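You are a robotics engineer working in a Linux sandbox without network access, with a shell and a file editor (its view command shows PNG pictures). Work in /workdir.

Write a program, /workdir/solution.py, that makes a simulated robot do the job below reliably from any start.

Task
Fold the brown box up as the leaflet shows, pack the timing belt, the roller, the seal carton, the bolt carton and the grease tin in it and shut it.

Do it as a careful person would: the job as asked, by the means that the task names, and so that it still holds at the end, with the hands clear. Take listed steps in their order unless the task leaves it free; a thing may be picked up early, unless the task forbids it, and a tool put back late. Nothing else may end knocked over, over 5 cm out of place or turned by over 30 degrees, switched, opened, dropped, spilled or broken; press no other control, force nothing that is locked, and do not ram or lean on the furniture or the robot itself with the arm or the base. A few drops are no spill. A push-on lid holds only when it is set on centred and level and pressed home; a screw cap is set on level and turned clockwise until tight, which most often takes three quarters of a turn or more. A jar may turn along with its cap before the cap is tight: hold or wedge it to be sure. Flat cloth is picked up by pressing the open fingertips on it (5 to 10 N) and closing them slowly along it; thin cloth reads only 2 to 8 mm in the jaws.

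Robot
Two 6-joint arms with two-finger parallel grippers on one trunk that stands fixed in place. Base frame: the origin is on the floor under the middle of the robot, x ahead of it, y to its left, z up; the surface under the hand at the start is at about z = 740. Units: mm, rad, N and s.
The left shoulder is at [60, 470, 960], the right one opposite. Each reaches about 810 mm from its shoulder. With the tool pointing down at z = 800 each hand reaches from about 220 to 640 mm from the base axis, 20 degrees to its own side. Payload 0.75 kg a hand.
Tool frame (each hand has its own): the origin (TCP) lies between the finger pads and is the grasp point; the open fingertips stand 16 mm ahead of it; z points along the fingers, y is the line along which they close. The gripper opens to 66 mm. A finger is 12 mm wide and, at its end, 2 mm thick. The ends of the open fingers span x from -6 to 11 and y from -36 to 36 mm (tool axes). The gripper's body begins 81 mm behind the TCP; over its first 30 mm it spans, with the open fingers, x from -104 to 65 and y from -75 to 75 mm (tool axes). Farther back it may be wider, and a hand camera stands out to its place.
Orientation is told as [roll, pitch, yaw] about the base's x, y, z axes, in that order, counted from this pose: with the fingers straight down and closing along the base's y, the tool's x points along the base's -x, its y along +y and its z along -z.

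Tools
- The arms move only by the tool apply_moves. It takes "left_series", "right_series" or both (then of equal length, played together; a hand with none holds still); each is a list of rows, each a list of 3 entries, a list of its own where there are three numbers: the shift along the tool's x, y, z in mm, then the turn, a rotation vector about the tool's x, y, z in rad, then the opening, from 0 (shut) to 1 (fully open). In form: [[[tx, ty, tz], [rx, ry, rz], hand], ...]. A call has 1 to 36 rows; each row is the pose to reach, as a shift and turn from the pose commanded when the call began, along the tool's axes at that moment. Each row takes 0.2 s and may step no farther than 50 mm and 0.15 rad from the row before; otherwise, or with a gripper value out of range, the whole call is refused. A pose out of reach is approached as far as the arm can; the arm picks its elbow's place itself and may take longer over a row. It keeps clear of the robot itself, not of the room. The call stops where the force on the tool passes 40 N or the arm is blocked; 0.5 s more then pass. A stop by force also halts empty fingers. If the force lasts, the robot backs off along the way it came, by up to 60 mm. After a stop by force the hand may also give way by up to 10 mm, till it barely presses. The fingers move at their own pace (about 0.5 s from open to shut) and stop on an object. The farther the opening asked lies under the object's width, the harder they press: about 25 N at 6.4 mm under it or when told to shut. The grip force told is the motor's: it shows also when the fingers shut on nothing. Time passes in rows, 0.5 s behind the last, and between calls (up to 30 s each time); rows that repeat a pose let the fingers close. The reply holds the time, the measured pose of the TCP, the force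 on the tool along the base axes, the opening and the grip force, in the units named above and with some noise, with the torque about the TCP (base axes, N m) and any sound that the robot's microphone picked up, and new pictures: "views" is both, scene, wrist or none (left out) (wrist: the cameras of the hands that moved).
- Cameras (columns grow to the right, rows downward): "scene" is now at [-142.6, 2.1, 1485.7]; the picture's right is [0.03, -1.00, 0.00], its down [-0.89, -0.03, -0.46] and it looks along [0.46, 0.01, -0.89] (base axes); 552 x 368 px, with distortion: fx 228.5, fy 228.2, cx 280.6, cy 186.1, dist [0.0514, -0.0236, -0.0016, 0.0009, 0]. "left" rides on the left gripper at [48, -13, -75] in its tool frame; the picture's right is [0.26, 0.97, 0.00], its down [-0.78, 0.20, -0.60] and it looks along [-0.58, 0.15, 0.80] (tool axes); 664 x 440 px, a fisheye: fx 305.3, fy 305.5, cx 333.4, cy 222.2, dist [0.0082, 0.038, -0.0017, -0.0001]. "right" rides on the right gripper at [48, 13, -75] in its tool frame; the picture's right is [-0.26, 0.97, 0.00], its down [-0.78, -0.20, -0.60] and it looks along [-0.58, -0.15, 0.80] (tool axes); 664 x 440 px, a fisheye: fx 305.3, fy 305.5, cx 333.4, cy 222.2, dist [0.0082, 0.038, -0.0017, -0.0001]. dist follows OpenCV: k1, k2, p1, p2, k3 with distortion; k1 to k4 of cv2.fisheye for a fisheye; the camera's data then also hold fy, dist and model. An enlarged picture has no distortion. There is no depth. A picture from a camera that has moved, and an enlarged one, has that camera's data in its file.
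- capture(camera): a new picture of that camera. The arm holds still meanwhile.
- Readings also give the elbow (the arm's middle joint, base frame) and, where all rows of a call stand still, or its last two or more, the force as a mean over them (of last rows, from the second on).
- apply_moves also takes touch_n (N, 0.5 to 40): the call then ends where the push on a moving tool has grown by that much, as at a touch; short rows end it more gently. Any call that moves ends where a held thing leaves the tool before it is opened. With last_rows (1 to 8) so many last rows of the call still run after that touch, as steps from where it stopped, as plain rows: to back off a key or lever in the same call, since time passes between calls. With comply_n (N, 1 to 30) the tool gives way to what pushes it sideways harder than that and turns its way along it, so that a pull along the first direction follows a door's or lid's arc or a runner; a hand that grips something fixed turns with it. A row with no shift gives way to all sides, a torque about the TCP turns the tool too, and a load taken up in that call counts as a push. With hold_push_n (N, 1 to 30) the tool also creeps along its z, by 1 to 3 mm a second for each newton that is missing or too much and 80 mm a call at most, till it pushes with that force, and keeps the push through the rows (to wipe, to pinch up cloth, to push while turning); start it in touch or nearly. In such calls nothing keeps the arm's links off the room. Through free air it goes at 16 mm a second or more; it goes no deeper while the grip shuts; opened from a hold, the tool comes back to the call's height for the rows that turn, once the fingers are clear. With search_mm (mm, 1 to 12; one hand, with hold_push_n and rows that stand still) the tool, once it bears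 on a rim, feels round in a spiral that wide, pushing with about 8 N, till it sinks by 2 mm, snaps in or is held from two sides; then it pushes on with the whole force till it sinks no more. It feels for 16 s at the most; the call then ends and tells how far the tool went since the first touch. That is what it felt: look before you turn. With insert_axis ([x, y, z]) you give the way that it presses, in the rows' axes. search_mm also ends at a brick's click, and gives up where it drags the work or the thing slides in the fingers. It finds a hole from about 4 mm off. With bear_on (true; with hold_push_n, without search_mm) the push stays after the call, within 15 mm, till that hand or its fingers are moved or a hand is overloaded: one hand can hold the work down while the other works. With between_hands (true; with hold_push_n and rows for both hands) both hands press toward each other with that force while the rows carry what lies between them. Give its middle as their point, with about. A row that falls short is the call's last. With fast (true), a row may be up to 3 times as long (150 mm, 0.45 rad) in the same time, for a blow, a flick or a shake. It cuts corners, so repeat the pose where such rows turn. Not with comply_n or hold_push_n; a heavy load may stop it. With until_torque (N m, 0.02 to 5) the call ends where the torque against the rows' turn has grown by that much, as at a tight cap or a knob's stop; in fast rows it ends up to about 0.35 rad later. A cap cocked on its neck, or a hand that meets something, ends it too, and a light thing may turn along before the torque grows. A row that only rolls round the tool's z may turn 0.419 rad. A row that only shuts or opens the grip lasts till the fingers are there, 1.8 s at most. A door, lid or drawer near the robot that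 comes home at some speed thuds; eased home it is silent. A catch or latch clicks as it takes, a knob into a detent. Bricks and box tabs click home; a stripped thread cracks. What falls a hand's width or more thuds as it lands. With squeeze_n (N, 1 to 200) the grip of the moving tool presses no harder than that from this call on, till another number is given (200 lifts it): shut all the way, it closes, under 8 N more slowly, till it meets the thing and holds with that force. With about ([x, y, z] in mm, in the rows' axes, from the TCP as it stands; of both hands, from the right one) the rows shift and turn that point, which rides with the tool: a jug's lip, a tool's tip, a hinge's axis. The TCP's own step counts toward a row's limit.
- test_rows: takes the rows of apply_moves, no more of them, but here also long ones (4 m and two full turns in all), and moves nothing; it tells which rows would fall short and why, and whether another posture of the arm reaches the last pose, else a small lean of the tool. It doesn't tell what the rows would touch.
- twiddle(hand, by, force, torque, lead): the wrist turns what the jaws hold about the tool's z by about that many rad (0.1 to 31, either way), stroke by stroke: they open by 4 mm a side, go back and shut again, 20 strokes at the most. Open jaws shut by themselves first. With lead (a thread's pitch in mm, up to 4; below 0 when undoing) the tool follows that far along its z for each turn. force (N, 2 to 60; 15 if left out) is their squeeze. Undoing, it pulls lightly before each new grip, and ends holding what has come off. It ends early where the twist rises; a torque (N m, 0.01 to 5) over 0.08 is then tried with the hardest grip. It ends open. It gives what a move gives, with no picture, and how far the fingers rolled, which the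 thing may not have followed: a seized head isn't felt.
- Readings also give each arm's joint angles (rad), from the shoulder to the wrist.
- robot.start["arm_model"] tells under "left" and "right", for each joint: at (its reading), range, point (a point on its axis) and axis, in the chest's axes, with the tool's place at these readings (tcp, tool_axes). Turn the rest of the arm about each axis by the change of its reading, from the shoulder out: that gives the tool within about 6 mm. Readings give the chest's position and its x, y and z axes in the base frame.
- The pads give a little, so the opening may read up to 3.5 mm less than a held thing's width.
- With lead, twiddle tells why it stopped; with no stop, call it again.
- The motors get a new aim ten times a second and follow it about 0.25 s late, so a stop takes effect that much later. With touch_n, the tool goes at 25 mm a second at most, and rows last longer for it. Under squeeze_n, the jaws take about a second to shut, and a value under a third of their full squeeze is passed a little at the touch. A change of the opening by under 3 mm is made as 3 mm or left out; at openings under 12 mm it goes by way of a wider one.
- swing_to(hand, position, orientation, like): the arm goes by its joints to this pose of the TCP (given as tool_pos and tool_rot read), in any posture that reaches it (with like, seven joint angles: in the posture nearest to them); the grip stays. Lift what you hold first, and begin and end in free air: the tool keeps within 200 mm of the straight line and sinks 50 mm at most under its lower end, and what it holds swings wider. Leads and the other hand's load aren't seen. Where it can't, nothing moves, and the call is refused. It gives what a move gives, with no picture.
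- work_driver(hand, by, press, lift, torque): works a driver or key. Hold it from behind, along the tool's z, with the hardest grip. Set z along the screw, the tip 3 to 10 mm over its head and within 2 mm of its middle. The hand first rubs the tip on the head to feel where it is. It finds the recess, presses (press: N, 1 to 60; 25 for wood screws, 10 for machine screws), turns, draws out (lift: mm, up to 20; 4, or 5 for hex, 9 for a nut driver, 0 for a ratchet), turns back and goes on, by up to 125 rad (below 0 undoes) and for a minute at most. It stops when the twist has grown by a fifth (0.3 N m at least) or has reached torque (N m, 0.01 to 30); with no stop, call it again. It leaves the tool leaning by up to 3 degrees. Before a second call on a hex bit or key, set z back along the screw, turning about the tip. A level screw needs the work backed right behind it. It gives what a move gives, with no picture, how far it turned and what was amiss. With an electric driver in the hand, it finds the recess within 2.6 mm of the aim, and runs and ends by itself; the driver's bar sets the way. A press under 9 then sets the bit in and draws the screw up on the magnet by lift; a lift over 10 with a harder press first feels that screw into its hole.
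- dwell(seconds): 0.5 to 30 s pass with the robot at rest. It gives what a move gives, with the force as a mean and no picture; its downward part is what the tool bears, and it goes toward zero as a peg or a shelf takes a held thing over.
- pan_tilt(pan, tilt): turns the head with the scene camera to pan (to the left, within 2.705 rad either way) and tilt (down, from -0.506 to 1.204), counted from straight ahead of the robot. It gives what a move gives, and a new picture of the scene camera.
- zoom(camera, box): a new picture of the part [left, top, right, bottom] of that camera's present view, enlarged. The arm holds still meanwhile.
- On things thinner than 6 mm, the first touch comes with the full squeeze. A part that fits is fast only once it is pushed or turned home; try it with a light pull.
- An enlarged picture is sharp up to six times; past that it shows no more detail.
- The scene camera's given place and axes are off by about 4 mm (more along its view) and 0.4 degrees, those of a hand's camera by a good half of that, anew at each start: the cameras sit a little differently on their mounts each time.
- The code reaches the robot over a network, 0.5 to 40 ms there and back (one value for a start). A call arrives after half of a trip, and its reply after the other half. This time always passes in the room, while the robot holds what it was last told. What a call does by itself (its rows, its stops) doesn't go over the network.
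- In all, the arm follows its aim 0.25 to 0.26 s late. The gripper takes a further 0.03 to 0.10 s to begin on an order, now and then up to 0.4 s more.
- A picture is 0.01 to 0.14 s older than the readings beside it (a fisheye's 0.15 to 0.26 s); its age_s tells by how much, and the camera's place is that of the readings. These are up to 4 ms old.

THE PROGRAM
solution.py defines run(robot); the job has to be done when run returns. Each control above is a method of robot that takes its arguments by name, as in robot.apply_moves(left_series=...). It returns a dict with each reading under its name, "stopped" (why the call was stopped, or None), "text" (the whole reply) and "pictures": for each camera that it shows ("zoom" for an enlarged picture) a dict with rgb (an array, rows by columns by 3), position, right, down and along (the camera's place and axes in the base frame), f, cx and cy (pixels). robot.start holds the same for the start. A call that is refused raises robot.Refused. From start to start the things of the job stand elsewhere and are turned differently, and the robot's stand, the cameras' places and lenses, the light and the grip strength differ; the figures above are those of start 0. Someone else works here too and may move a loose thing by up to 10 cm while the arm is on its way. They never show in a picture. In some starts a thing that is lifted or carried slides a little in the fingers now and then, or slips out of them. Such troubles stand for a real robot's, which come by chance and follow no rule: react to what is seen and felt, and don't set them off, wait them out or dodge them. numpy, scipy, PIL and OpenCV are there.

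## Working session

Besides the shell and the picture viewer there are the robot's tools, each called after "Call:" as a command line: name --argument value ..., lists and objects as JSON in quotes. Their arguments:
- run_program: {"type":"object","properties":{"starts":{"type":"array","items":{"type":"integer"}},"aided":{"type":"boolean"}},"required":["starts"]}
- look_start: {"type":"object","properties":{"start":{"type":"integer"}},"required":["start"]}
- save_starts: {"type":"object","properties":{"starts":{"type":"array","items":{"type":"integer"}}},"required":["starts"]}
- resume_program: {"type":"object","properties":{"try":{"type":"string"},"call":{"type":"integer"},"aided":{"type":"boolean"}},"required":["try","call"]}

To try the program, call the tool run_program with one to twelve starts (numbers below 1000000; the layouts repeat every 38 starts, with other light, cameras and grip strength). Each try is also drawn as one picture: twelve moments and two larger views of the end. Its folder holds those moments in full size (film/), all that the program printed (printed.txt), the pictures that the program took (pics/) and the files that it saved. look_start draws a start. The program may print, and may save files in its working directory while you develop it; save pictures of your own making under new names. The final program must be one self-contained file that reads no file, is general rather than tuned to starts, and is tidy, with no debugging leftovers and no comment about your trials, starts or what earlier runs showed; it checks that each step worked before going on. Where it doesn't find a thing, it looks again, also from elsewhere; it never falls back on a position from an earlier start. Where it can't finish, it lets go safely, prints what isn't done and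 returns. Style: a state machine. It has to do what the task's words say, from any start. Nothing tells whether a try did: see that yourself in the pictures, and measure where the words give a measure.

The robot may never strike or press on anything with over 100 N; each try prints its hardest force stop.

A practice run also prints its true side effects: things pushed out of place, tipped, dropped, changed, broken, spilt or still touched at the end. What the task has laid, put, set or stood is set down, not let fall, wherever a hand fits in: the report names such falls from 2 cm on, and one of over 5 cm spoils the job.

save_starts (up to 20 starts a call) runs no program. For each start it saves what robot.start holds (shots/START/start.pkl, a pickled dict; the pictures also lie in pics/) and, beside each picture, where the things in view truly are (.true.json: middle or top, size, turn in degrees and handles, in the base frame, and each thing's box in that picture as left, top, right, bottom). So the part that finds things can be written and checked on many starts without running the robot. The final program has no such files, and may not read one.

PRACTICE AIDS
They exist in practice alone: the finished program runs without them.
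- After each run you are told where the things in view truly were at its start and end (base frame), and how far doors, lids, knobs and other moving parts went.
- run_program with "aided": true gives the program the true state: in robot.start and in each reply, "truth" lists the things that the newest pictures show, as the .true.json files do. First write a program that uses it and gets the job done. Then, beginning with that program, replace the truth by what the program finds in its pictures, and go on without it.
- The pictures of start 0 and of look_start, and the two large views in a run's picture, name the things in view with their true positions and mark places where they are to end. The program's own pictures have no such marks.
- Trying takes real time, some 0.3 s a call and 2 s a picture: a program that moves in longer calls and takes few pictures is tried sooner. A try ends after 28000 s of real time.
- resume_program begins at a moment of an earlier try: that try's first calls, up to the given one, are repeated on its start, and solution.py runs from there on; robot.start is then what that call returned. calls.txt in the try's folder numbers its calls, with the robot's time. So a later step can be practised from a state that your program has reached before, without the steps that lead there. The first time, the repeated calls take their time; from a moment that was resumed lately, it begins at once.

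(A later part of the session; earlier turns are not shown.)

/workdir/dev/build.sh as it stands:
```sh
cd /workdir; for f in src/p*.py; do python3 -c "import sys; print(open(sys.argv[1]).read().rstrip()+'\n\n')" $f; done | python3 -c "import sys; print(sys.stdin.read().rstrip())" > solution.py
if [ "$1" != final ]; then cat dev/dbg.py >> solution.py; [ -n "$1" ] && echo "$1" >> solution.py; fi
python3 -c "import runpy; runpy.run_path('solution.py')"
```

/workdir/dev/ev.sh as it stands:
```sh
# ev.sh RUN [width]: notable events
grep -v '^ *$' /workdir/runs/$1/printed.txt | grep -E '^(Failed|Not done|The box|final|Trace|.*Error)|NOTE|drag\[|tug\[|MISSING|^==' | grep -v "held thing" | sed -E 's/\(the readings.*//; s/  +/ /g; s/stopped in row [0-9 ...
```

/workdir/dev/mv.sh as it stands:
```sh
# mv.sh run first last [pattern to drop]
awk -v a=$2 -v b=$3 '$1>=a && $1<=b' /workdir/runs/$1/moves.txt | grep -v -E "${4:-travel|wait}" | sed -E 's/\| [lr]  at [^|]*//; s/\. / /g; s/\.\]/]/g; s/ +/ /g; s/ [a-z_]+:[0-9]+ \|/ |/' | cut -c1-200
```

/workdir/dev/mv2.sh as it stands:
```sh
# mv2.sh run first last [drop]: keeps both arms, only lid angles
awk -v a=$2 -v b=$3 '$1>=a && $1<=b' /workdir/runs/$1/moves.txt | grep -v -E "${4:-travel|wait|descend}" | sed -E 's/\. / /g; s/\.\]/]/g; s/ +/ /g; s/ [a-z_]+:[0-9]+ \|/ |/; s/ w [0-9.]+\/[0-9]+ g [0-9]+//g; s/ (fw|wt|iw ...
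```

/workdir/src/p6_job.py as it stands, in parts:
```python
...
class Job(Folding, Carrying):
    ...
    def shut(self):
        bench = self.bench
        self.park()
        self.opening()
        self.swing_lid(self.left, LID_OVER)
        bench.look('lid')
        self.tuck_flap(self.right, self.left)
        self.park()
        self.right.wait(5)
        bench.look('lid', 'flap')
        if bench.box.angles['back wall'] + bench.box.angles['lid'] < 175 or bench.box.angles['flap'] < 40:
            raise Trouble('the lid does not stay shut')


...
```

```bash
cd /workdir; sh dev/mv2.sh 103_start0 883 950; tail -5 runs/103_start0/printed.txt | cut -c1-200
```

```text
890 swing_lid:1473 | l* at [378 10 79] err [-1.1 0.2 -2.8] push [ 0 -1 -2] F [ 3 -3 -3] # bw=86 l=81 flap=88
904 tuck_flap:1493 | l at [378 10 79] err [-2.2 1.2 -0.8] push [ 0 -1 -2] F [ 2 -2 -2] | r* at [379 -92 93] err [-1.3 0.9 -0 ] push [ 0 0 -1] F [0 0 2] # bw=86 l=81 flap=88
906 tuck_flap:1496 | l* at [379 90 83] err [1.8 2 1.3] push [0 0 0] F [ 3 -2 -3] | r at [379 -92 93] err [-1.3 0.5 -1.3] push [ 0 0 -1] F [ 1 -0 0] # bw=86 l=81 flap=88
912 tuck_flap:1498 | l* at [378 80 37] err [-0.8 0.9 0.2] push [ 0 -2 0] F [-2 3 1] | r at [379 -92 93] err [-1.6 0.3 -2 ] push [ 0 0 -1] F [ 0 -0 2] # bw=86 l=81 flap=88
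914 gets_to:1503 tuck_flap:1510 | l* at [378 80 37] err [-0.1 0.1 0.9] push [ 0 -3 0] F [-3 4 2] | r* at [379 -90 90] err [-2 2.6 0.2] push [-0 1 -1] F [ 4 4 -1] # bw=86 l=81 flap=88
916 gets_to:1503 tuck_flap:1510 | l* at [378 80 37] err [-3.4 -3 0.1] push [ 0 -5 0] F [-1 5 1] | r* at [380 -83 86] err [-4.9 5.6 1.4] push [-0 3 -1] F [ 3 3 -1] # bw=86 l=81 flap=88
918 gets_to:1503 tuck_flap:1510 | l* at [378 80 37] err [-1.4 -0.9 -0.4] push [ 0 -6 0] F [-2 8 1] | r* at [382 -74 82] err [-0.5 -1.1 4.1] push [-0 4 -1] F [ -7 -13 9] # bw=86 l=81 flap=88
920 gets_to:1503 tuck_flap:1512 | l* at [378 80 37] err [-0.7 -0.2 -0.5] push [ 0 -7 0] F [-2 8 -0] | r* at [381 -74 71] err [ 5.1 -2.8 5.5] push [-0 5 -1] F [-1 -9 9] # bw=86 l=81 flap=90
922 gets_to:1503 tuck_flap:1513 | l* at [378 80 37] err [-1.7 -1.7 -0.6] push [ 0 -7 0] F [-2 8 0] | r* at [378 -72 62] err [ 6 -2.5 3.4] push [-0 5 -1] F [-1 -9 3] # bw=87 l=83 flap=101
924 gets_to:1503 tuck_flap:1513 | l* at [378 80 37] err [-2.6 -2.1 -0.2] push [ 0 -3 0] F [-2 4 1] | r* at [376 -76 59] err [ 7.1 -2 3.2] push [-0 1 -1] F [-1 -4 2] # bw=88 l=85 flap=92
926 gets_to:1503 tuck_flap:1518 | l* at [378 80 37] err [-1.5 -2.3 0.1] push [ 0 -2 0] F [-0 1 1] | r* at [374 -80 54] err [2.4 0.4 0.2] push [ 0 0 -2] F [-2 -3 1] # bw=88 l=90 flap=89
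928 gets_to:1503 tuck_flap:1518 | l* at [378 80 37] err [-1.3 -2.1 0.1] push [ 0 -2 0] F [-1 2 1] | r* at [375 -80 50] err [0.9 0.5 1.8] push [ 0 0 -4] F [-3 -4 8] # bw=88 l=92 flap=87
930 gets_to:1503 tuck_flap:1518 | l* at [378 80 37] err [-1.1 -2.1 0.1] push [ 0 -2 0] F [-1 3 1] | r* at [376 -81 50] err [-0.2 1 1.4] push [ 0 0 -6] F [-3 -4 10] # bw=88 l=92 flap=87
932 shift:496 tuck_flap:1519 | l at [378 80 37] err [-1 -2.1 -0 ] push [ 0 -2 0] F [-1 2 1] | r* at [376 -80 131] err [ 0.4 -1.3 -0.1] push [0 0 0] F [ 0 0 -2] # bw=88 l=93 flap=87
934 tuck_flap:1520 | l* at [377 108 47] err [-0.8 -0.4 1.3] push [0 0 0] F [ 2 -2 -2] # bw=87 l=93 flap=87
  tuck_flap[934] w=47.6 fw=89 wt=94 iw=85 bw=87 l=93 flap=87 ffe=90 fbe=89 nbe=89
  look2[941] s q=0.97 at [380.7 -20.9   1. ] err [ 1.1  0.9 -0.1] l=90/93 flap=65/87 fbe=83/89 fwg=100/89 nbe=83/89
The box is folded, packed and shut.
final 
                                                                                                                                                                                                        
```

```bash
cd /workdir; for r in 100_start5 100_start19 102_start0; do grep -E "look" runs/$r/printed.txt | tail -1; done; sh dev/mv.sh 100_start5 655 668 | grep -E "squeeze" | sed -E 's/ (ffe|fbe|nbe|nfe|fs|ns)=[0-9]+//g'; sh dev/mv.sh 100_start19 515 535 | grep -E "squeeze"; grep -h "heard" runs/100_start0/printed.txt;  grep squeeze_front runs/100_start0/moves.txt | sed -E 's/\| [lr]  at [^|]*//; s/\. / /g; s/\.\]/]/g; s/ +/ /g' | cut -c1-160
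```

```text
  look96[1124] s q=0.98 at [380.8 -17.6   0.5] err [-3.8  3.6  0.4] l=91/93 flap=88/87
  look85[950] s q=0.96 at [379.7 -20.    0.2] err [3.3 2.4 0.6] l=91/93 flap=88/87
  look2[913] s q=0.98 at [377.4 -19.2   0.2] err [0.6 0.4 0.1] l=92/93 flap=62/87
659 squeeze_front:1389 | r* at [ 403 -143 8] err [0.5 2.4 3.9] push [0 0 0] F [-1 -0 3] w 39.9/40 g 0 # fw=89 wt=96 iw=50
660 squeeze_front:1392 | r* at [ 403 -148 8] err [1.2 2.1 2.6] push [0 0 0] F [ 4 2 -1] w 20.1/0 g 25 # fw=89 wt=85 iw=79
662 squeeze_front:1392 | r* at [ 403 -148 13] err [ 1.3 -3.8 -1.7] push [-0 -8 0] F [ 3 10 -5] w 8.4/0 g 25 # fw=90 wt=70 iw=110
664 squeeze_front:1398 | r* at [ 403 -151 22] err [ 0.7 -1.9 -0.4] push [0 0 0] F [ 1 1 -3] w 16.3/16 g 0 # fw=90 wt=76 iw=102
665 squeeze_front:1399 | r* at [ 403 -151 7] err [ 0.2 -0.8 14.3] push [ 0 0 -15] F [-2 -1 4] w 8.4/0 g 31 # fw=90 wt=80 iw=101
518 squeeze_front:1389 | r* at [ 444 -141 8] err [1.1 4.1 3.6] push [0 0 0] F [-0 0 3] w 40.6/40 g 1 # fw=85 wt=60 iw=79 fs=91 ffe=89 fbe=88 ns=92 nbe=76
519 squeeze_front:1392 | r* at [ 444 -146 8] err [ 3.7 -4.7 -0.6] push [0 0 0] F [3 1 0] w 8.2/0 g 23 # fw=90 wt=70 iw=110 fs=91 ffe=90 fbe=88 ns=91 nbe=76
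521 squeeze_front:1398 | r* at [ 444 -149 22] err [ 0 -2.6 -3 ] push [0 0 0] F [ 0 0 -2] w 16.4/16 g 0 # fw=90 wt=70 iw=109 fs=91 ffe=90 fbe=88 ns=91 nbe=76
522 squeeze_front:1399 | r* at [ 444 -149 7] err [ 0.4 -1.7 11.2] push [ 0 0 -15] F [-11 -10 34] w 8.2/0 g 31 # fw=90 wt=75 iw=105 fs=91 ffe=90 fbe=88 ns=91 nbe=76
523 squeeze_front:1400 | r* at [ 444 -149 7] err [ 0.9 -1.8 -1.3] push [0 0 0] F [-4 -3 1] w 15.6/16 g 0 # fw=90 wt=75 iw=104 fs=91 ffe=90 fbe=88 ns=91 nbe=76
524 squeeze_front:1398 | r* at [ 444 -149 22] err [ 1.5 -0.9 -2.4] push [0 0 0] F [ 1 -0 -2] w 16.4/16 g 0 # fw=90 wt=75 iw=104 fs=91 ffe=90 fbe=88 ns=91 nbe=76
525 squeeze_front:1399 | r* at [ 444 -149 7] err [ 2.5 -1.9 12 ] push [ 0 0 -15] F [-10 -10 37] w 8.6/0 g 32 # fw=90 wt=78 iw=102 fs=91 ffe=90 fbe=88 ns=91 nbe=76
526 squeeze_front:1400 | r* at [ 444 -149 7] err [ 2.1 -2.5 -1.3] push [0 0 0] F [-4 -3 1] w 16.4/16 g 0 # fw=90 wt=79 iw=100 fs=91 ffe=90 fbe=88 ns=91 nbe=76
527 lift_off:1119 squeeze_front:1401 | r* at [ 446 -152 80] err [ 1.2 0.8 -1.9] push [0 0 0] F [ 0 -0 -2] w 30.4/30 g 0 # fw=90 wt=79 iw=100 fs=91 ffe=90 fbe=88 ns=91 nbe=76
   NOTE[479] heard: click, click squeeze_front:1399 front:1902
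473 squeeze_front:1389 front:1902 | r* at [ 453 -141 8] err [-1.7 6 0.7] push [0 0 0] F [-0 0 2] w 40.9/40 g 0 # fw=88 wt=92 iw=49 fs=90 ffe=90 fbe=87 ns=91 nbe
474 squeeze_front:1392 front:1902 | r* at [ 453 -145 8] err [ 0.6 2.1 -1.2] push [0 0 0] F [3 2 1] w 21.5/0 g 20 # fw=89 wt=86 iw=78 fs=90 ffe=90 fbe=87 ns=91 n
475 wait:511 squeeze_front:1393 front:1902 | r* at [ 453 -145 8] err [ 0.7 0 -1.1] push [0 0 0] F [ 2 0 -0] w 17.7/0 g 17 # fw=89 wt=77 iw=91 fs=90 ffe=90 fbe=8
476 squeeze_front:1392 front:1902 | r* at [ 453 -145 13] err [ 1 -4.6 -5.9] push [ 0 -8 0] F [ 1 6 -6] w 8.4/0 g 21 # fw=90 wt=71 iw=109 fs=90 ffe=90 fbe=87 ns=
477 wait:511 squeeze_front:1393 front:1902 | r* at [ 453 -145 13] err [ 0.9 -4.7 -5.8] push [ 0 -8 0] F [ 2 8 -7] w 8.4/0 g 22 # fw=90 wt=71 iw=109 fs=90 ffe=90
478 squeeze_front:1398 front:1902 | r* at [ 453 -149 22] err [-1.3 0.2 -4.3] push [0 0 0] F [ 0 -0 -2] w 16.2/16 g 0 # fw=90 wt=76 iw=103 fs=90 ffe=90 fbe=87 ns
479 squeeze_front:1399 front:1902 | r* at [ 453 -149 7] err [ 0.6 -0.9 7.8] push [ 0 0 -15] F [-7 -7 27] w 8.4/0 g 25 # fw=90 wt=80 iw=101 fs=90 ffe=90 fbe=87 n
480 squeeze_front:1400 front:1902 | r* at [ 453 -149 7] err [-0.5 0.1 -4 ] push [0 0 0] F [-0 -2 2] w 16.2/16 g 0 # fw=90 wt=81 iw=98 fs=90 ffe=90 fbe=87 ns=91 
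481 lift_off:1119 squeeze_front:1401 front:1902 | r* at [ 453 -148 80] err [-1.2 1.9 -1.8] push [0 0 0] F [ 1 0 -2] w 30.2/30 g 0 # fw=90 wt=81 iw=98 fs=90 ffe=
```

```bash
cd /workdir; sed -i "s/bench.box.angles\['flap'\] < 40/bench.box.angles['flap'] < 56/" src/p6_job.py; sh dev/build.sh "MAX_FAIL=9"
```

```text
(no output)
```

Call:
run_program --starts '[12,1,2,3,4,6,14,18]' --aided true

```text
start 12: the program ran to its end; ended at 1640 s after 893 calls; force stops 0; side effects: none; picture: runs/104_start12/film.png
truly, at the start (base frame, mm): brown box middle [454.0, 13.0, 741.0], turned -14.0 degrees; timing belt middle [588.0, -365.0, 753.0], turned 180.0 degrees; brown box inside top [454.0, 14.0, 743.0], turned -14.0 degrees; roller middle [377.0, -352.0, 753.0], turned -171.0 degrees; seal carton middle [323.0, 458.0, 751.0], turned 128.0 degrees; bolt carton middle [749.0, 354.0, 752.0], turned -71.0 degrees; grease tin middle [671.0, 402.0, 752.0], turned 168.0 degrees; brown box left lid wing middle [396.0, 263.0, 741.0], turned to 0.0 degrees (shut 90.0, open 0.0); brown box lid middle [508.0, 232.0, 741.0], turned to 0.0 degrees (shut 90.0, open 0.0); brown box left back ear middle [359.0, 154.0, 741.0], turned to 0.0 degrees (shut 90.0, open 0.0); brown box left front ear middle [304.0, -71.0, 741.0], turned to -0.0 degrees (shut 90.0, open 0.0); brown box wall top middle [420.0, -126.0, 741.0], turned to -0.0 degrees (shut 90.0, open 0.0); brown box inner wall middle [413.0, -153.0, 741.0], turned to 0.0 degrees (shut 90.0, open 0.0); brown box front wall middle [426.0, -100.0, 741.0], turned to -0.0 degrees (shut 90.0, open 0.0); brown box lid flap middle [533.0, 335.0, 741.0], turned to 0.0 degrees (shut 90.0, open 0.0);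 brown box back wall middle [481.0, 125.0, 741.0], turned to -0.0 degrees (shut 90.0, open 0.0)
truly, at the end (base frame, mm): brown box middle [373.0, -20.0, 741.0], turned -1.0 degrees; timing belt middle [319.0, -15.0, 756.0], turned -90.0 degrees; brown box inside top [374.0, -18.0, 743.0], turned -1.0 degrees; vice jaw middle [283.0, -680.0, 950.0], slid to -0.0 (shut 0.0, open 80.0); vice screw bar middle [208.0, -680.0, 926.0], turned to -0.0 degrees (shut 0.0, open 200.0)
truly, parts that move: brown box left lid wing turns from 90 (shut) to 0 (open) degrees: 0 at the start, 0 to 156.2 on the way, 89.1 at the end; brown box lid turns from 90 (shut) to 0 (open) degrees: 0 at the start, -0.3 to 93.3 on the way, 93.3 at the end; brown box left back ear turns from 90 (shut) to 0 (open) degrees: 0 at the start, -69.4 to 158.1 on the way, 89.4 at the end; brown box left front ear turns from 90 (shut) to 0 (open) degrees: -0 at the start, -69.5 to 147.1 on the way, 89.6 at the end; brown box wall top turns from 90 (shut) to 0 (open) degrees: -0 at the start, -0 to 97.8 on the way, 90.9 at the end; brown box inner wall turns from 90 (shut) to 0 (open) degrees: 0 at the start, -0.1 to 109.1 on the way, 88.2 at the end; brown box front wall turns from 90 (shut) to 0 (open) degrees: -0 at the start, -0.2 to 90.5 on the way, 89.4 at the end; brown box lid flap turns from 90 (shut) to 0 (open) degrees: 0 at the start, 0 to 106.7 on the way, 86.3 at the end

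start 1: the program ran to its end; ended at 1201 s after 603 calls; force stops 7, the hardest at 47 N; side effects: none; picture: runs/104_start1/film.png
truly, at the start (base frame, mm): brown box middle [422.0, -105.0, 741.0], turned -4.0 degrees; timing belt middle [437.0, -501.0, 753.0], turned -66.0 degrees; brown box inside top [422.0, -104.0, 743.0], turned -4.0 degrees; roller middle [279.0, -335.0, 753.0], turned -10.0 degrees; seal carton middle [477.0, 392.0, 751.0], turned 101.0 degrees; bolt carton middle [693.0, 340.0, 752.0], turned -98.0 degrees; grease tin middle [298.0, 277.0, 752.0], turned 91.0 degrees; brown box lid middle [439.0, 120.0, 741.0], turned to 0.0 degrees (shut 90.0, open 0.0); brown box left lid wing middle [324.0, 132.0, 741.0], turned to 0.0 degrees (shut 90.0, open 0.0); brown box back wall middle [431.0, 10.0, 741.0], turned to -0.0 degrees (shut 90.0, open 0.0); brown box lid flap middle [447.0, 226.0, 741.0], turned to 0.0 degrees (shut 90.0, open 0.0); brown box left back ear middle [306.0, 19.0, 741.0], turned to 0.0 degrees (shut 90.0, open 0.0); brown box right lid wing middle [555.0, 115.0, 741.0], turned to 0.0 degrees (shut 90.0, open 0.0); brown box right back ear middle [556.0, 0.0, 741.0], turned to 0.0 degrees (shut 90.0, open 0.0); brown box front wall middle [413.0, -221.0, 741.0], turned to -0.0 degrees (shut 90.0, open 0.0); brown box wall top middle [411.0, -248.0, 741.0], turned to -0.0 degrees (shut 90.0, open 0.0)
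truly, at the end (base frame, mm): brown box middle [402.0, -60.0, 741.0], turned -1.0 degrees; timing belt middle [437.0, -501.0, 753.0], turned -66.0 degrees; brown box inside top [402.0, -58.0, 743.0], turned -1.0 degrees; roller middle [279.0, -335.0, 753.0], turned -10.0 degrees; seal carton middle [477.0, 392.0, 751.0], turned 101.0 degrees; bolt carton middle [693.0, 340.0, 752.0], turned -98.0 degrees; grease tin middle [359.0, 394.0, 752.0], turned 91.0 degrees; vice jaw middle [233.0, -780.0, 950.0], slid to -0.0 (shut 0.0, open 80.0); vice screw bar middle [158.0, -780.0, 926.0], turned to -0.0 degrees (shut 0.0, open 200.0); brown box lid flap middle [405.0, 273.0, 742.0], turned to 0.3 degrees (shut 90.0, open 0.0); scrap tray middle [475.0, 710.0, 753.0], turned -90.0 degrees; brown box wall top middle [401.0, -148.0, 790.0], turned to 74.6 degrees (shut 90.0, open 0.0); brown box left lid wing middle [288.0, 171.0, 742.0], turned to 0.3 degrees (shut 90.0, open 0.0); brown box left front ear middle [328.0, -147.0, 766.0], turned to 89.6 degrees (shut 90.0, open 0.0)
truly, parts that move: brown box lid turns from 90 (shut) to 0 (open) degrees: 0 at the start, -0.4 to 0 on the way, -0 at the end; brown box left lid wing turns from 90 (shut) to 0 (open) degrees: 0 at the start, 0 to 0.5 on the way, 0.3 at the end; brown box back wall turns from 90 (shut) to 0 (open) degrees: -0 at the start, -0.1 to 0.3 on the way, 0 at the end; brown box lid flap turns from 90 (shut) to 0 (open) degrees: 0 at the start, 0 to 0.4 on the way, 0.3 at the end; brown box left back ear turns from 90 (shut) to 0 (open) degrees: 0 at the start, -71.3 to 159.7 on the way, 89 at the end; brown box right lid wing turns from 90 (shut) to 0 (open) degrees: 0 at the start, 0 to 0.4 on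 the way, 0.3 at the end; brown box right back ear turns from 90 (shut) to 0 (open) degrees: 0 at the start, -75.9 to 158.7 on the way, 87.7 at the end; brown box front wall turns from 90 (shut) to 0 (open) degrees: -0 at the start, -0.2 to 90.5 on the way, 89.6 at the end

start 2: the program ran to its end; ended at 1457 s after 795 calls; force stops 0; side effects: none; picture: runs/104_start2/film.png
truly, at the start (base frame, mm): brown box middle [449.0, -161.0, 741.0], turned 22.0 degrees; timing belt middle [586.0, -441.0, 753.0], turned 124.0 degrees; brown box inside top [449.0, -160.0, 743.0], turned 22.0 degrees; roller middle [352.0, -389.0, 753.0], turned 175.0 degrees; seal carton middle [553.0, 197.0, 751.0], turned -159.0 degrees; bolt carton middle [350.0, 249.0, 752.0], turned -121.0 degrees; grease tin middle [645.0, 351.0, 752.0], turned 112.0 degrees; brown box lid middle [365.0, 49.0, 741.0], turned to 0.0 degrees (shut 90.0, open 0.0); brown box lid flap middle [326.0, 147.0, 741.0], turned to 0.0 degrees (shut 90.0, open 0.0); brown box left lid wing middle [257.0, 9.0, 741.0], turned to 0.0 degrees (shut 90.0, open 0.0); brown box right lid wing middle [472.0, 95.0, 741.0], turned to 0.0 degrees (shut 90.0, open 0.0); brown box back wall middle [406.0, -54.0, 741.0], turned to -0.0 degrees (shut 90.0, open 0.0); brown box left back ear middle [290.0, -101.0, 741.0], turned to 0.0 degrees (shut 90.0, open 0.0); brown box right back ear middle [523.0, -8.0, 741.0], turned to 0.0 degrees (shut 90.0, open 0.0); brown box left side middle [333.0, -208.0, 741.0], turned to 0.0 degrees (shut 90.0, open 0.0); brown box left front ear middle [377.0, -317.0, 741.0], turned to -0.0 degrees (shut 90.0, open 0.0)
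truly, at the end (base frame, mm): brown box middle [379.0, -18.0, 741.0], turned 1.0 degrees; timing belt middle [326.0, -15.0, 756.0], turned 89.0 degrees; brown box inside top [379.0, -16.0, 743.0], turned 1.0 degrees; vice jaw middle [283.0, -830.0, 950.0], slid to -0.0 (shut 0.0, open 80.0); vice screw bar middle [208.0, -830.0, 926.0], turned to -0.0 degrees (shut 0.0, open 200.0); scrap tray middle [525.0, 660.0, 753.0], turned -90.0 degrees
truly, parts that move: brown box lid turns from 90 (shut) to 0 (open) degrees: 0 at the start, -1.3 to 92.8 on the way, 92.8 at the end; brown box lid flap turns from 90 (shut) to 0 (open) degrees: 0 at the start, 0 to 106.6 on the way, 86.8 at the end; brown box left lid wing turns from 90 (shut) to 0 (open) degrees: 0 at the start, 0 to 155.2 on the way, 89.1 at the end; brown box right lid wing turns from 90 (shut) to 0 (open) degrees: 0 at the start, 0 to 162.7 on the way, 88.9 at the end; brown box back wall turns from 90 (shut) to 0 (open) degrees: -0 at the start, -0.2 to 90.5 on the way, 87.3 at the end; brown box left back ear turns from 90 (shut) to 0 (open) degrees: 0 at the start, -67.3 to 158 on the way, 89.4 at the end; brown box right back ear turns from 90 (shut) to 0 (open) degrees: 0 at the start, -75.4 to 158.1 on the way, 89.4 at the end; brown box left side turns from 90 (shut) to 0 (open) degrees: 0 at the start, 0 to 157.4 on the way, 90.2 at the end

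start 3: the program ran to its end; ended at 1569 s after 839 calls; force stops 1, the hardest at 41 N; side effects: none; picture: runs/104_start3/film.png
truly, at the start (base frame, mm): brown box middle [471.0, -46.0, 741.0], turned -5.0 degrees; timing belt middle [647.0, -276.0, 753.0], turned -160.0 degrees; brown box inside top [471.0, -44.0, 743.0], turned -5.0 degrees; roller middle [495.0, -353.0, 753.0], turned -121.0 degrees; seal carton middle [696.0, 361.0, 751.0], turned 65.0 degrees; bolt carton middle [570.0, 406.0, 752.0], turned -100.0 degrees; grease tin middle [358.0, 323.0, 752.0], turned 149.0 degrees; brown box left front ear middle [336.0, -152.0, 741.0], turned to -0.0 degrees (shut 90.0, open 0.0); brown box left side middle [346.0, -35.0, 741.0], turned to 0.0 degrees (shut 90.0, open 0.0); brown box left back ear middle [355.0, 80.0, 741.0], turned to 0.0 degrees (shut 90.0, open 0.0); brown box left lid wing middle [375.0, 193.0, 741.0], turned to 0.0 degrees (shut 90.0, open 0.0); brown box front wall middle [461.0, -161.0, 741.0], turned to -0.0 degrees (shut 90.0, open 0.0); brown box wall top middle [459.0, -188.0, 741.0], turned to -0.0 degrees (shut 90.0, open 0.0); brown box inner wall middle [456.0, -215.0, 741.0], turned to 0.0 degrees (shut 90.0, open 0.0); brown box back wall middle [480.0, 70.0, 741.0], turned to -0.0 degrees (shut 90.0, open 0.0); brown box lid middle [490.0, 180.0, 741.0], turned to 0.0 degrees (shut 90.0, open 0.0)
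truly, at the end (base frame, mm): brown box middle [371.0, -22.0, 741.0], turned 0.0 degrees; timing belt middle [316.0, -16.0, 756.0], turned -91.0 degrees; brown box inside top [371.0, -20.0, 743.0], turned 0.0 degrees; vice jaw middle [283.0, -730.0, 950.0], slid to -0.0 (shut 0.0, open 80.0); vice screw bar middle [208.0, -730.0, 926.0], turned to -0.0 degrees (shut 0.0, open 200.0)
truly, parts that move: brown box left front ear turns from 90 (shut) to 0 (open) degrees: -0 at the start, -70.4 to 149.5 on the way, 89.6 at the end; brown box left side turns from 90 (shut) to 0 (open) degrees: 0 at the start, 0 to 158.4 on the way, 89.2 at the end; brown box left back ear turns from 90 (shut) to 0 (open) degrees: 0 at the start, -70.3 to 158.8 on the way, 89.4 at the end; brown box left lid wing turns from 90 (shut) to 0 (open) degrees: 0 at the start, 0 to 156 on the way, 88.7 at the end; brown box front wall turns from 90 (shut) to 0 (open) degrees: -0 at the start, -0.2 to 90.5 on the way, 89.4 at the end; brown box wall top turns from 90 (shut) to 0 (open) degrees: -0 at the start, -0 to 98 on the way, 90.2 at the end; brown box inner wall turns from 90 (shut) to 0 (open) degrees: 0 at the start, -0.1 to 109.7 on the way, 89 at the end; brown box back wall turns from 90 (shut) to 0 (open) degrees: -0 at the start, -0.2 to 90.5 on the way, 87.4 at the end

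start 4: the program ran to its end; ended at 1519 s after 812 calls; force stops 0; side effects: none; picture: runs/104_start4/film.png
truly, at the start (base frame, mm): brown box middle [346.0, -86.0, 741.0], turned -12.0 degrees; timing belt middle [657.0, -327.0, 753.0], turned -144.0 degrees; brown box inside top [346.0, -85.0, 743.0], turned -12.0 degrees; roller middle [399.0, -413.0, 753.0], turned -76.0 degrees; seal carton middle [380.0, 447.0, 751.0], turned 168.0 degrees; bolt carton middle [367.0, 325.0, 752.0], turned 3.0 degrees; grease tin middle [564.0, 351.0, 752.0], turned -109.0 degrees; brown box front wall middle [322.0, -200.0, 741.0], turned to -0.0 degrees (shut 90.0, open 0.0); brown box wall top middle [317.0, -227.0, 741.0], turned to -0.0 degrees (shut 90.0, open 0.0); brown box left side middle [222.0, -61.0, 741.0], turned to 0.0 degrees (shut 90.0, open 0.0); brown box right side middle [469.0, -111.0, 741.0], turned to 0.0 degrees (shut 90.0, open 0.0); brown box back wall middle [369.0, 27.0, 741.0], turned to -0.0 degrees (shut 90.0, open 0.0); brown box inner wall middle [312.0, -253.0, 741.0], turned to 0.0 degrees (shut 90.0, open 0.0); brown box left front ear middle [199.0, -176.0, 741.0], turned to -0.0 degrees (shut 90.0, open 0.0); brown box right front ear middle [445.0, -226.0, 741.0], turned to -0.0 degrees (shut 90.0, open 0.0); brown box left back ear middle [246.0, 52.0, 741.0], turned to 0.0 degrees (shut 90.0, open 0.0)
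truly, at the end (base frame, mm): brown box middle [407.0, -77.0, 741.0], turned -1.0 degrees; timing belt middle [657.0, -327.0, 753.0], turned -144.0 degrees; brown box inside top [407.0, -76.0, 743.0], turned -1.0 degrees; roller middle [409.0, -457.0, 753.0], turned -74.0 degrees; seal carton middle [380.0, 447.0, 751.0], turned 168.0 degrees; bolt carton middle [323.0, 371.0, 752.0], turned 2.0 degrees; grease tin middle [564.0, 351.0, 752.0], turned -109.0 degrees; vice jaw middle [233.0, -780.0, 950.0], slid to -0.0 (shut 0.0, open 80.0); vice screw bar middle [158.0, -780.0, 926.0], turned to -0.0 degrees (shut 0.0, open 200.0); brown box lid flap middle [411.0, 255.0, 742.0], turned to 0.4 degrees (shut 90.0, open 0.0); scrap tray middle [475.0, 710.0, 753.0], turned -90.0 degrees; brown box inner wall middle [406.0, -186.0, 802.0], turned to 71.1 degrees (shut 90.0, open 0.0); brown box wall top middle [406.0, -201.0, 782.0], turned to 12.3 degrees (shut 90.0, open 0.0); brown box left front ear middle [334.0, -167.0, 766.0], turned to 86.3 degrees (shut 90.0, open 0.0); brown box front wall middle [406.0, -184.0, 760.0], turned to 50.4 degrees (shut 90.0, open 0.0)
truly, parts that move: brown box front wall turns from 90 (shut) to 0 (open) degrees: -0 at the start, -0.2 to 90.5 on the way, 50.4 at the end; brown box wall top turns from 90 (shut) to 0 (open) degrees: -0 at the start, -7 to 32.2 on the way, 12.3 at the end; brown box left side turns from 90 (shut) to 0 (open) degrees: 0 at the start, 0 to 158.4 on the way, 88.9 at the end; brown box right side turns from 90 (shut) to 0 (open) degrees: 0 at the start, 0 to 160.3 on the way, 86.5 at the end; brown box back wall turns from 90 (shut) to 0 (open) degrees: -0 at the start, -0 to 3.5 on the way, 0.1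 at the end; brown box inner wall turns from 90 (shut) to 0 (open) degrees: 0 at the start, 0 to 129.8 on the way, 71.1 at the end; brown box left front ear turns from 90 (shut) to 0 (open) degrees: -0 at the start, -69.4 to 146.1 on the way, 86.3 at the end; brown box right front ear turns from 90 (shut) to 0 (open) degrees: -0 at the start, -76.5 to 145.8 on the way, 84.4 at the end

start 6: the program ran to its end; ended at 1935 s after 1012 calls; force stops 3, the hardest at 40 N; side effects: none; picture: runs/104_start6/film.png
truly, at the start (base frame, mm): brown box middle [462.0, -27.0, 741.0], turned 11.0 degrees; timing belt middle [616.0, -286.0, 753.0], turned 109.0 degrees; brown box inside top [462.0, -25.0, 743.0], turned 11.0 degrees; roller middle [327.0, -289.0, 753.0], turned 152.0 degrees; seal carton middle [423.0, 463.0, 751.0], turned -150.0 degrees; bolt carton middle [667.0, 389.0, 752.0], turned -57.0 degrees; grease tin middle [524.0, 447.0, 752.0], turned 101.0 degrees; brown box lid middle [420.0, 195.0, 741.0], turned to 0.0 degrees (shut 90.0, open 0.0); brown box left lid wing middle [305.0, 177.0, 741.0], turned to 0.0 degrees (shut 90.0, open 0.0); brown box lid flap middle [400.0, 300.0, 741.0], turned to 0.0 degrees (shut 90.0, open 0.0); brown box back wall middle [440.0, 87.0, 741.0], turned to -0.0 degrees (shut 90.0, open 0.0); brown box left back ear middle [317.0, 63.0, 741.0], turned to 0.0 degrees (shut 90.0, open 0.0); brown box right lid wing middle [533.0, 220.0, 741.0], turned to 0.0 degrees (shut 90.0, open 0.0); brown box right back ear middle [564.0, 110.0, 741.0], turned to 0.0 degrees (shut 90.0, open 0.0); brown box left side middle [338.0, -50.0, 741.0], turned to 0.0 degrees (shut 90.0, open 0.0);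 brown box left front ear middle [361.0, -166.0, 741.0], turned to -0.0 degrees (shut 90.0, open 0.0)
truly, at the end (base frame, mm): brown box middle [375.0, -42.0, 741.0], turned 2.0 degrees; timing belt middle [322.0, -39.0, 756.0], turned 91.0 degrees; brown box inside top [375.0, -40.0, 743.0], turned 2.0 degrees; vice jaw middle [283.0, -680.0, 950.0], slid to -0.0 (shut 0.0, open 80.0); vice screw bar middle [208.0, -680.0, 926.0], turned to -0.0 degrees (shut 0.0, open 200.0)
truly, parts that move: brown box lid turns from 90 (shut) to 0 (open) degrees: 0 at the start, -0.2 to 94.5 on the way, 94.5 at the end; brown box left lid wing turns from 90 (shut) to 0 (open) degrees: 0 at the start, 0 to 155.9 on the way, 88.9 at the end; brown box lid flap turns from 90 (shut) to 0 (open) degrees: 0 at the start, 0 to 108.5 on the way, 85.2 at the end; brown box back wall turns from 90 (shut) to 0 (open) degrees: -0 at the start, -0.2 to 90.5 on the way, 87.6 at the end; brown box left back ear turns from 90 (shut) to 0 (open) degrees: 0 at the start, -71.4 to 159.2 on the way, 89.4 at the end; brown box right lid wing turns from 90 (shut) to 0 (open) degrees: 0 at the start, 0 to 161.9 on the way, 91.6 at the end; brown box right back ear turns from 90 (shut) to 0 (open) degrees: 0 at the start, -78.9 to 158.9 on the way, 89.4 at the end; brown box left side turns from 90 (shut) to 0 (open) degrees: 0 at the start, 0 to 158.7 on the way, 89.6 at the end

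start 14: the program ran to its end; ended at 1921 s after 1018 calls; force stops 1, the hardest at 40 N; side effects: none; picture: runs/104_start14/film.png
truly, at the start (base frame, mm): brown box middle [396.0, -116.0, 741.0], turned -1.0 degrees; timing belt middle [501.0, -496.0, 753.0], turned 5.0 degrees; brown box inside top [396.0, -114.0, 743.0], turned -1.0 degrees; roller middle [660.0, -323.0, 753.0], turned -17.0 degrees; seal carton middle [349.0, 329.0, 751.0], turned 73.0 degrees; bolt carton middle [726.0, 268.0, 752.0], turned 86.0 degrees; grease tin middle [540.0, 298.0, 752.0], turned -76.0 degrees; brown box wall top middle [392.0, -259.0, 741.0], turned to -0.0 degrees (shut 90.0, open 0.0); brown box front wall middle [393.0, -231.0, 741.0], turned to -0.0 degrees (shut 90.0, open 0.0); brown box inner wall middle [391.0, -286.0, 741.0], turned to 0.0 degrees (shut 90.0, open 0.0); brown box right front ear middle [518.0, -236.0, 741.0], turned to -0.0 degrees (shut 90.0, open 0.0); brown box left lid wing middle [286.0, 117.0, 741.0], turned to 0.0 degrees (shut 90.0, open 0.0); brown box right side middle [521.0, -119.0, 741.0], turned to 0.0 degrees (shut 90.0, open 0.0); brown box left front ear middle [267.0, -230.0, 741.0], turned to -0.0 degrees (shut 90.0, open 0.0); brown box lid middle [401.0, 110.0, 741.0], turned to 0.0 degrees (shut 90.0, open 0.0); brown box left back ear middle [273.0, 3.0, 741.0], turned to 0.0 degrees (shut 90.0, open 0.0)
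truly, at the end (base frame, mm): brown box middle [379.0, -17.0, 741.0], turned 1.0 degrees; timing belt middle [325.0, -15.0, 756.0], turned 92.0 degrees; brown box inside top [379.0, -15.0, 743.0], turned 1.0 degrees; vice jaw middle [233.0, -830.0, 950.0], slid to -0.0 (shut 0.0, open 80.0); vice screw bar middle [158.0, -830.0, 926.0], turned to -0.0 degrees (shut 0.0, open 200.0); scrap tray middle [475.0, 660.0, 753.0], turned -90.0 degrees
truly, parts that move: brown box wall top turns from 90 (shut) to 0 (open) degrees: -0 at the start, -0 to 98.6 on the way, 91.2 at the end; brown box front wall turns from 90 (shut) to 0 (open) degrees: -0 at the start, -0.2 to 90.6 on the way, 89.4 at the end; brown box inner wall turns from 90 (shut) to 0 (open) degrees: 0 at the start, -1.2 to 109.9 on the way, 88 at the end; brown box right front ear turns from 90 (shut) to 0 (open) degrees: -0 at the start, -76.3 to 146.8 on the way, 89.6 at the end; brown box left lid wing turns from 90 (shut) to 0 (open) degrees: 0 at the start, 0 to 155.7 on the way, 89.8 at the end; brown box right side turns from 90 (shut) to 0 (open) degrees: 0 at the start, 0 to 160.3 on the way, 90.1 at the end; brown box left front ear turns from 90 (shut) to 0 (open) degrees: -0 at the start, -74.3 to 147.1 on the way, 89.6 at the end; brown box lid turns from 90 (shut) to 0 (open) degrees: 0 at the start, -1.3 to 92.7 on the way, 92.7 at the end

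start 18: the program ran to its end; ended at 2190 s after 1144 calls; force stops 2, the hardest at 41 N; side effects: none; picture: runs/104_start18/film.png
truly, at the start (base frame, mm): brown box middle [348.0, -158.0, 741.0], turned 7.0 degrees; timing belt middle [462.0, -467.0, 753.0], turned 128.0 degrees; brown box inside top [348.0, -156.0, 743.0], turned 7.0 degrees; roller middle [298.0, -490.0, 753.0], turned 42.0 degrees; seal carton middle [575.0, 200.0, 751.0], turned -99.0 degrees; bolt carton middle [366.0, 359.0, 752.0], turned 98.0 degrees; grease tin middle [480.0, 279.0, 752.0], turned 152.0 degrees; brown box front wall middle [363.0, -272.0, 741.0], turned to -0.0 degrees (shut 90.0, open 0.0); brown box wall top middle [366.0, -300.0, 741.0], turned to -0.0 degrees (shut 90.0, open 0.0); brown box inner wall middle [370.0, -326.0, 741.0], turned to 0.0 degrees (shut 90.0, open 0.0); brown box left front ear middle [238.0, -290.0, 741.0], turned to -0.0 degrees (shut 90.0, open 0.0); brown box right front ear middle [487.0, -258.0, 741.0], turned to -0.0 degrees (shut 90.0, open 0.0); brown box left side middle [223.0, -174.0, 741.0], turned to 0.0 degrees (shut 90.0, open 0.0); brown box lid middle [319.0, 67.0, 741.0], turned to 0.0 degrees (shut 90.0, open 0.0); brown box right lid wing middle [434.0, 85.0, 741.0], turned to 0.0 degrees (shut 90.0, open 0.0); brown box right side middle [473.0, -142.0, 741.0], turned to 0.0 degrees (shut 90.0, open 0.0)
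truly, at the end (base frame, mm): brown box middle [387.0, -44.0, 741.0], turned -1.0 degrees; timing belt middle [334.0, -35.0, 756.0], turned 90.0 degrees; brown box inside top [387.0, -43.0, 743.0], turned -1.0 degrees; roller middle [449.0, -71.0, 756.0], turned -136.0 degrees; seal carton middle [391.0, -6.0, 754.0], turned -1.0 degrees; bolt carton middle [392.0, -74.0, 755.0], turned -92.0 degrees; grease tin middle [450.0, -6.0, 755.0], turned -1.0 degrees; scrap tray middle [375.0, 660.0, 753.0], turned -90.0 degrees; vice jaw middle [133.0, -830.0, 950.0], slid to -0.0 (shut 0.0, open 80.0); brown box lid flap middle [391.0, 142.0, 949.0], turned to 59.2 degrees (shut 90.0, open 0.0); brown box left lid wing middle [293.0, 104.0, 865.0], turned to 88.5 degrees (shut 90.0, open 0.0); brown box lid middle [391.0, 117.0, 854.0], turned to 20.1 degrees (shut 90.0, open 0.0)
truly, parts that move: brown box front wall turns from 90 (shut) to 0 (open) degrees: -0 at the start, -0.2 to 90.5 on the way, 89.4 at the end; brown box wall top turns from 90 (shut) to 0 (open) degrees: -0 at the start, -0.1 to 97.9 on the way, 90.4 at the end; brown box inner wall turns from 90 (shut) to 0 (open) degrees: 0 at the start, -1.3 to 109.5 on the way, 88.8 at the end; brown box left front ear turns from 90 (shut) to 0 (open) degrees: -0 at the start, -70.7 to 147.2 on the way, 89.6 at the end; brown box right front ear turns from 90 (shut) to 0 (open) degrees: -0 at the start, -75.6 to 151.9 on the way, 89.6 at the end; brown box left side turns from 90 (shut) to 0 (open) degrees: 0 at the start, 0 to 158.8 on the way, 89.4 at the end; brown box lid turns from 90 (shut) to 0 (open) degrees: 0 at the start, -4.1 to 43.8 on the way, 20.1 at the end; brown box right lid wing turns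 from 90 (shut) to 0 (open) degrees: 0 at the start, 0 to 152 on the way, 77.4 at the end
```

```bash
cd /workdir; for s in 12 1 2 3 4 6 14 18; do echo "##### $s"; sh dev/ev.sh 104_start$s 170 | grep -v "drag\[" | grep -v "^==" | grep -v "^final" | cut -c1-170; done
```

```text
##### 12
 NOTE[423] heard: click, click squeeze_front:1409 front:1925
Failed to pack the timing belt: the right hand came down on something.
Failed to pack the seal carton: a part slipped out of the fingers.
 spot s seal carton MISSING ([356.0, 428.0, 751.0], 0)
 tug[754] [676.5 311.8 740. ]
 tug[765] [600.1 356.3 740. ]
The box is folded, packed and shut.
##### 1
 NOTE[456] (right hand): the force on the tool passed its limit at 44 N squeeze_front:1409 front:1925
Failed to lock the front wall: a move was stopped: (right hand): the force on the tool passed its limit at 44 N 
 NOTE[489] (right hand): the force on the tool passed its limit at 44 N squeeze_front:1409 front:1925
Failed to lock the front wall: a move was stopped: (right hand): the force on the tool passed its limit at 44 N 
 NOTE[509] (right hand): the force on the tool passed its limit at 46 N squeeze_front:1409 front:1925
Failed to lock the front wall: a move was stopped: (right hand): the force on the tool passed its limit at 46 N 
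 NOTE[529] (right hand): the force on the tool passed its limit at 43 N squeeze_front:1409 front:1925
Failed to lock the front wall: a move was stopped: (right hand): the force on the tool passed its limit at 43 N 
 NOTE[549] (right hand): the force on the tool passed its limit at 44 N squeeze_front:1409 front:1925
Failed to lock the front wall: a move was stopped: (right hand): the force on the tool passed its limit at 44 N 
 NOTE[569] (right hand): the force on the tool passed its limit at 46 N squeeze_front:1409 front:1925
Failed to lock the front wall: a move was stopped: (right hand): the force on the tool passed its limit at 46 N 
 NOTE[599] (right hand): the force on the tool passed its limit at 47 N squeeze_front:1409 front:1925
Failed to lock the front wall: a move was stopped: (right hand): the force on the tool passed its limit at 47 N 
Not done: lock the front wall, raise the far wing, raise the near wing, raise the flap, slide the box between the hands, pack the timing belt, pack the roller, pack the s
##### 2
 NOTE[405] heard: click, click squeeze_front:1409 front:1925
The box is folded, packed and shut.
##### 3
 NOTE[426] heard: click, click squeeze_front:1409 front:1925
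 NOTE[541] (left hand): the force on the tool passed its limit at 41 N pinch:1249 raise_flap:1317 wing:1938
Failed to raise the near wing: a move was stopped: (left hand): the force on the tool passed its limit at 41 N 
The box is folded, packed and shut.
##### 4
Failed to lock the front wall: the front wall sprang open.
Failed to lock the front wall: the front wall sprang open.
Failed to lock the front wall: the front wall sprang open.
 NOTE[670] (right hand): the arm was blocked squeeze_front:1402 front:1925
Failed to lock the front wall: a move was stopped: (right hand): the arm was blocked; the commanded pose is now the measured one.
Failed to lock the front wall: the inner wall did not come down.
Failed to lock the front wall: the inner wall did not come down.
Failed to lock the front wall: the inner wall did not come down.
Not done: lock the front wall, raise the far wing, raise the near wing, raise the flap, slide the box between the hands, pack the timing belt, pack the roller, pack the s
##### 6
 NOTE[459] heard: click, click squeeze_front:1409 front:1925
 NOTE[603] (left hand): the force on the tool passed its limit at 40 N pinch:1249 raise_flap:1317 wing:1938
Failed to raise the near wing: a move was stopped: (left hand): the force on the tool passed its limit at 40 N 
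 NOTE[623] (left hand): the force on the tool passed its limit at 40 N pinch:1249 raise_flap:1317 wing:1938
Failed to raise the near wing: a move was stopped: (left hand): the force on the tool passed its limit at 40 N 
 NOTE[654] (left hand): the force on the tool passed its limit at 40 N pinch:1249 raise_flap:1317 wing:1938
Failed to raise the near wing: a move was stopped: (left hand): the force on the tool passed its limit at 40 N 
Failed to shut the box: the lid does not stay shut.
Failed to shut the box: the lid does not stay shut.
The box is folded, packed and shut.
##### 14
 NOTE[444] heard: click, click squeeze_front:1410 front:1925
 NOTE[480] (right hand): the force on the tool passed its limit at 40 N pinch:1257 raise_flap:1317 wing:1938
Failed to raise the far wing: a move was stopped: (right hand): the force on the tool passed its limit at 40 N 
Failed to raise the near wing: the near wing does not stay up.
 tug[879] [652.6 304.6 740. ]
 tug[890] [608.6 380.7 740. ]
The box is folded, packed and shut.
##### 18
 spot r timing belt MISSING ([462.0, -467.0, 753.0], 0)
Failed to raise the far side: the timing belt is not where it was.
 spot r timing belt MISSING ([462.0, -467.0, 753.0], 0)
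Failed to raise the far side: the grease tin is not in the fingers.
 spot s roller MISSING ([298.0, -490.0, 753.0], 0)
 NOTE[471] (left hand): the force on the tool passed its limit at 40 N turn_ear:1348 ear:1887
Failed to fold the far front ear in: a move was stopped: (left hand): the force on the tool passed its limit at 40 N 
 NOTE[603] heard: click, click squeeze_front:1409 front:1925
 NOTE[603] (right hand): the force on the tool passed its limit at 41 N squeeze_front:1409 front:1925
Failed to lock the front wall: a move was stopped: (right hand): the force on the tool passed its limit at 41 N 
Failed to raise the lid: the lid does not stay up.
Failed to shut the box: the lid does not stay shut.
Failed to shut the box: the box does not look as expected.
Failed to shut the box: a pose is out of the right hand's reach.
Failed to shut the box: a pose is out of the right hand's reach.
Not done: shut the box.
```

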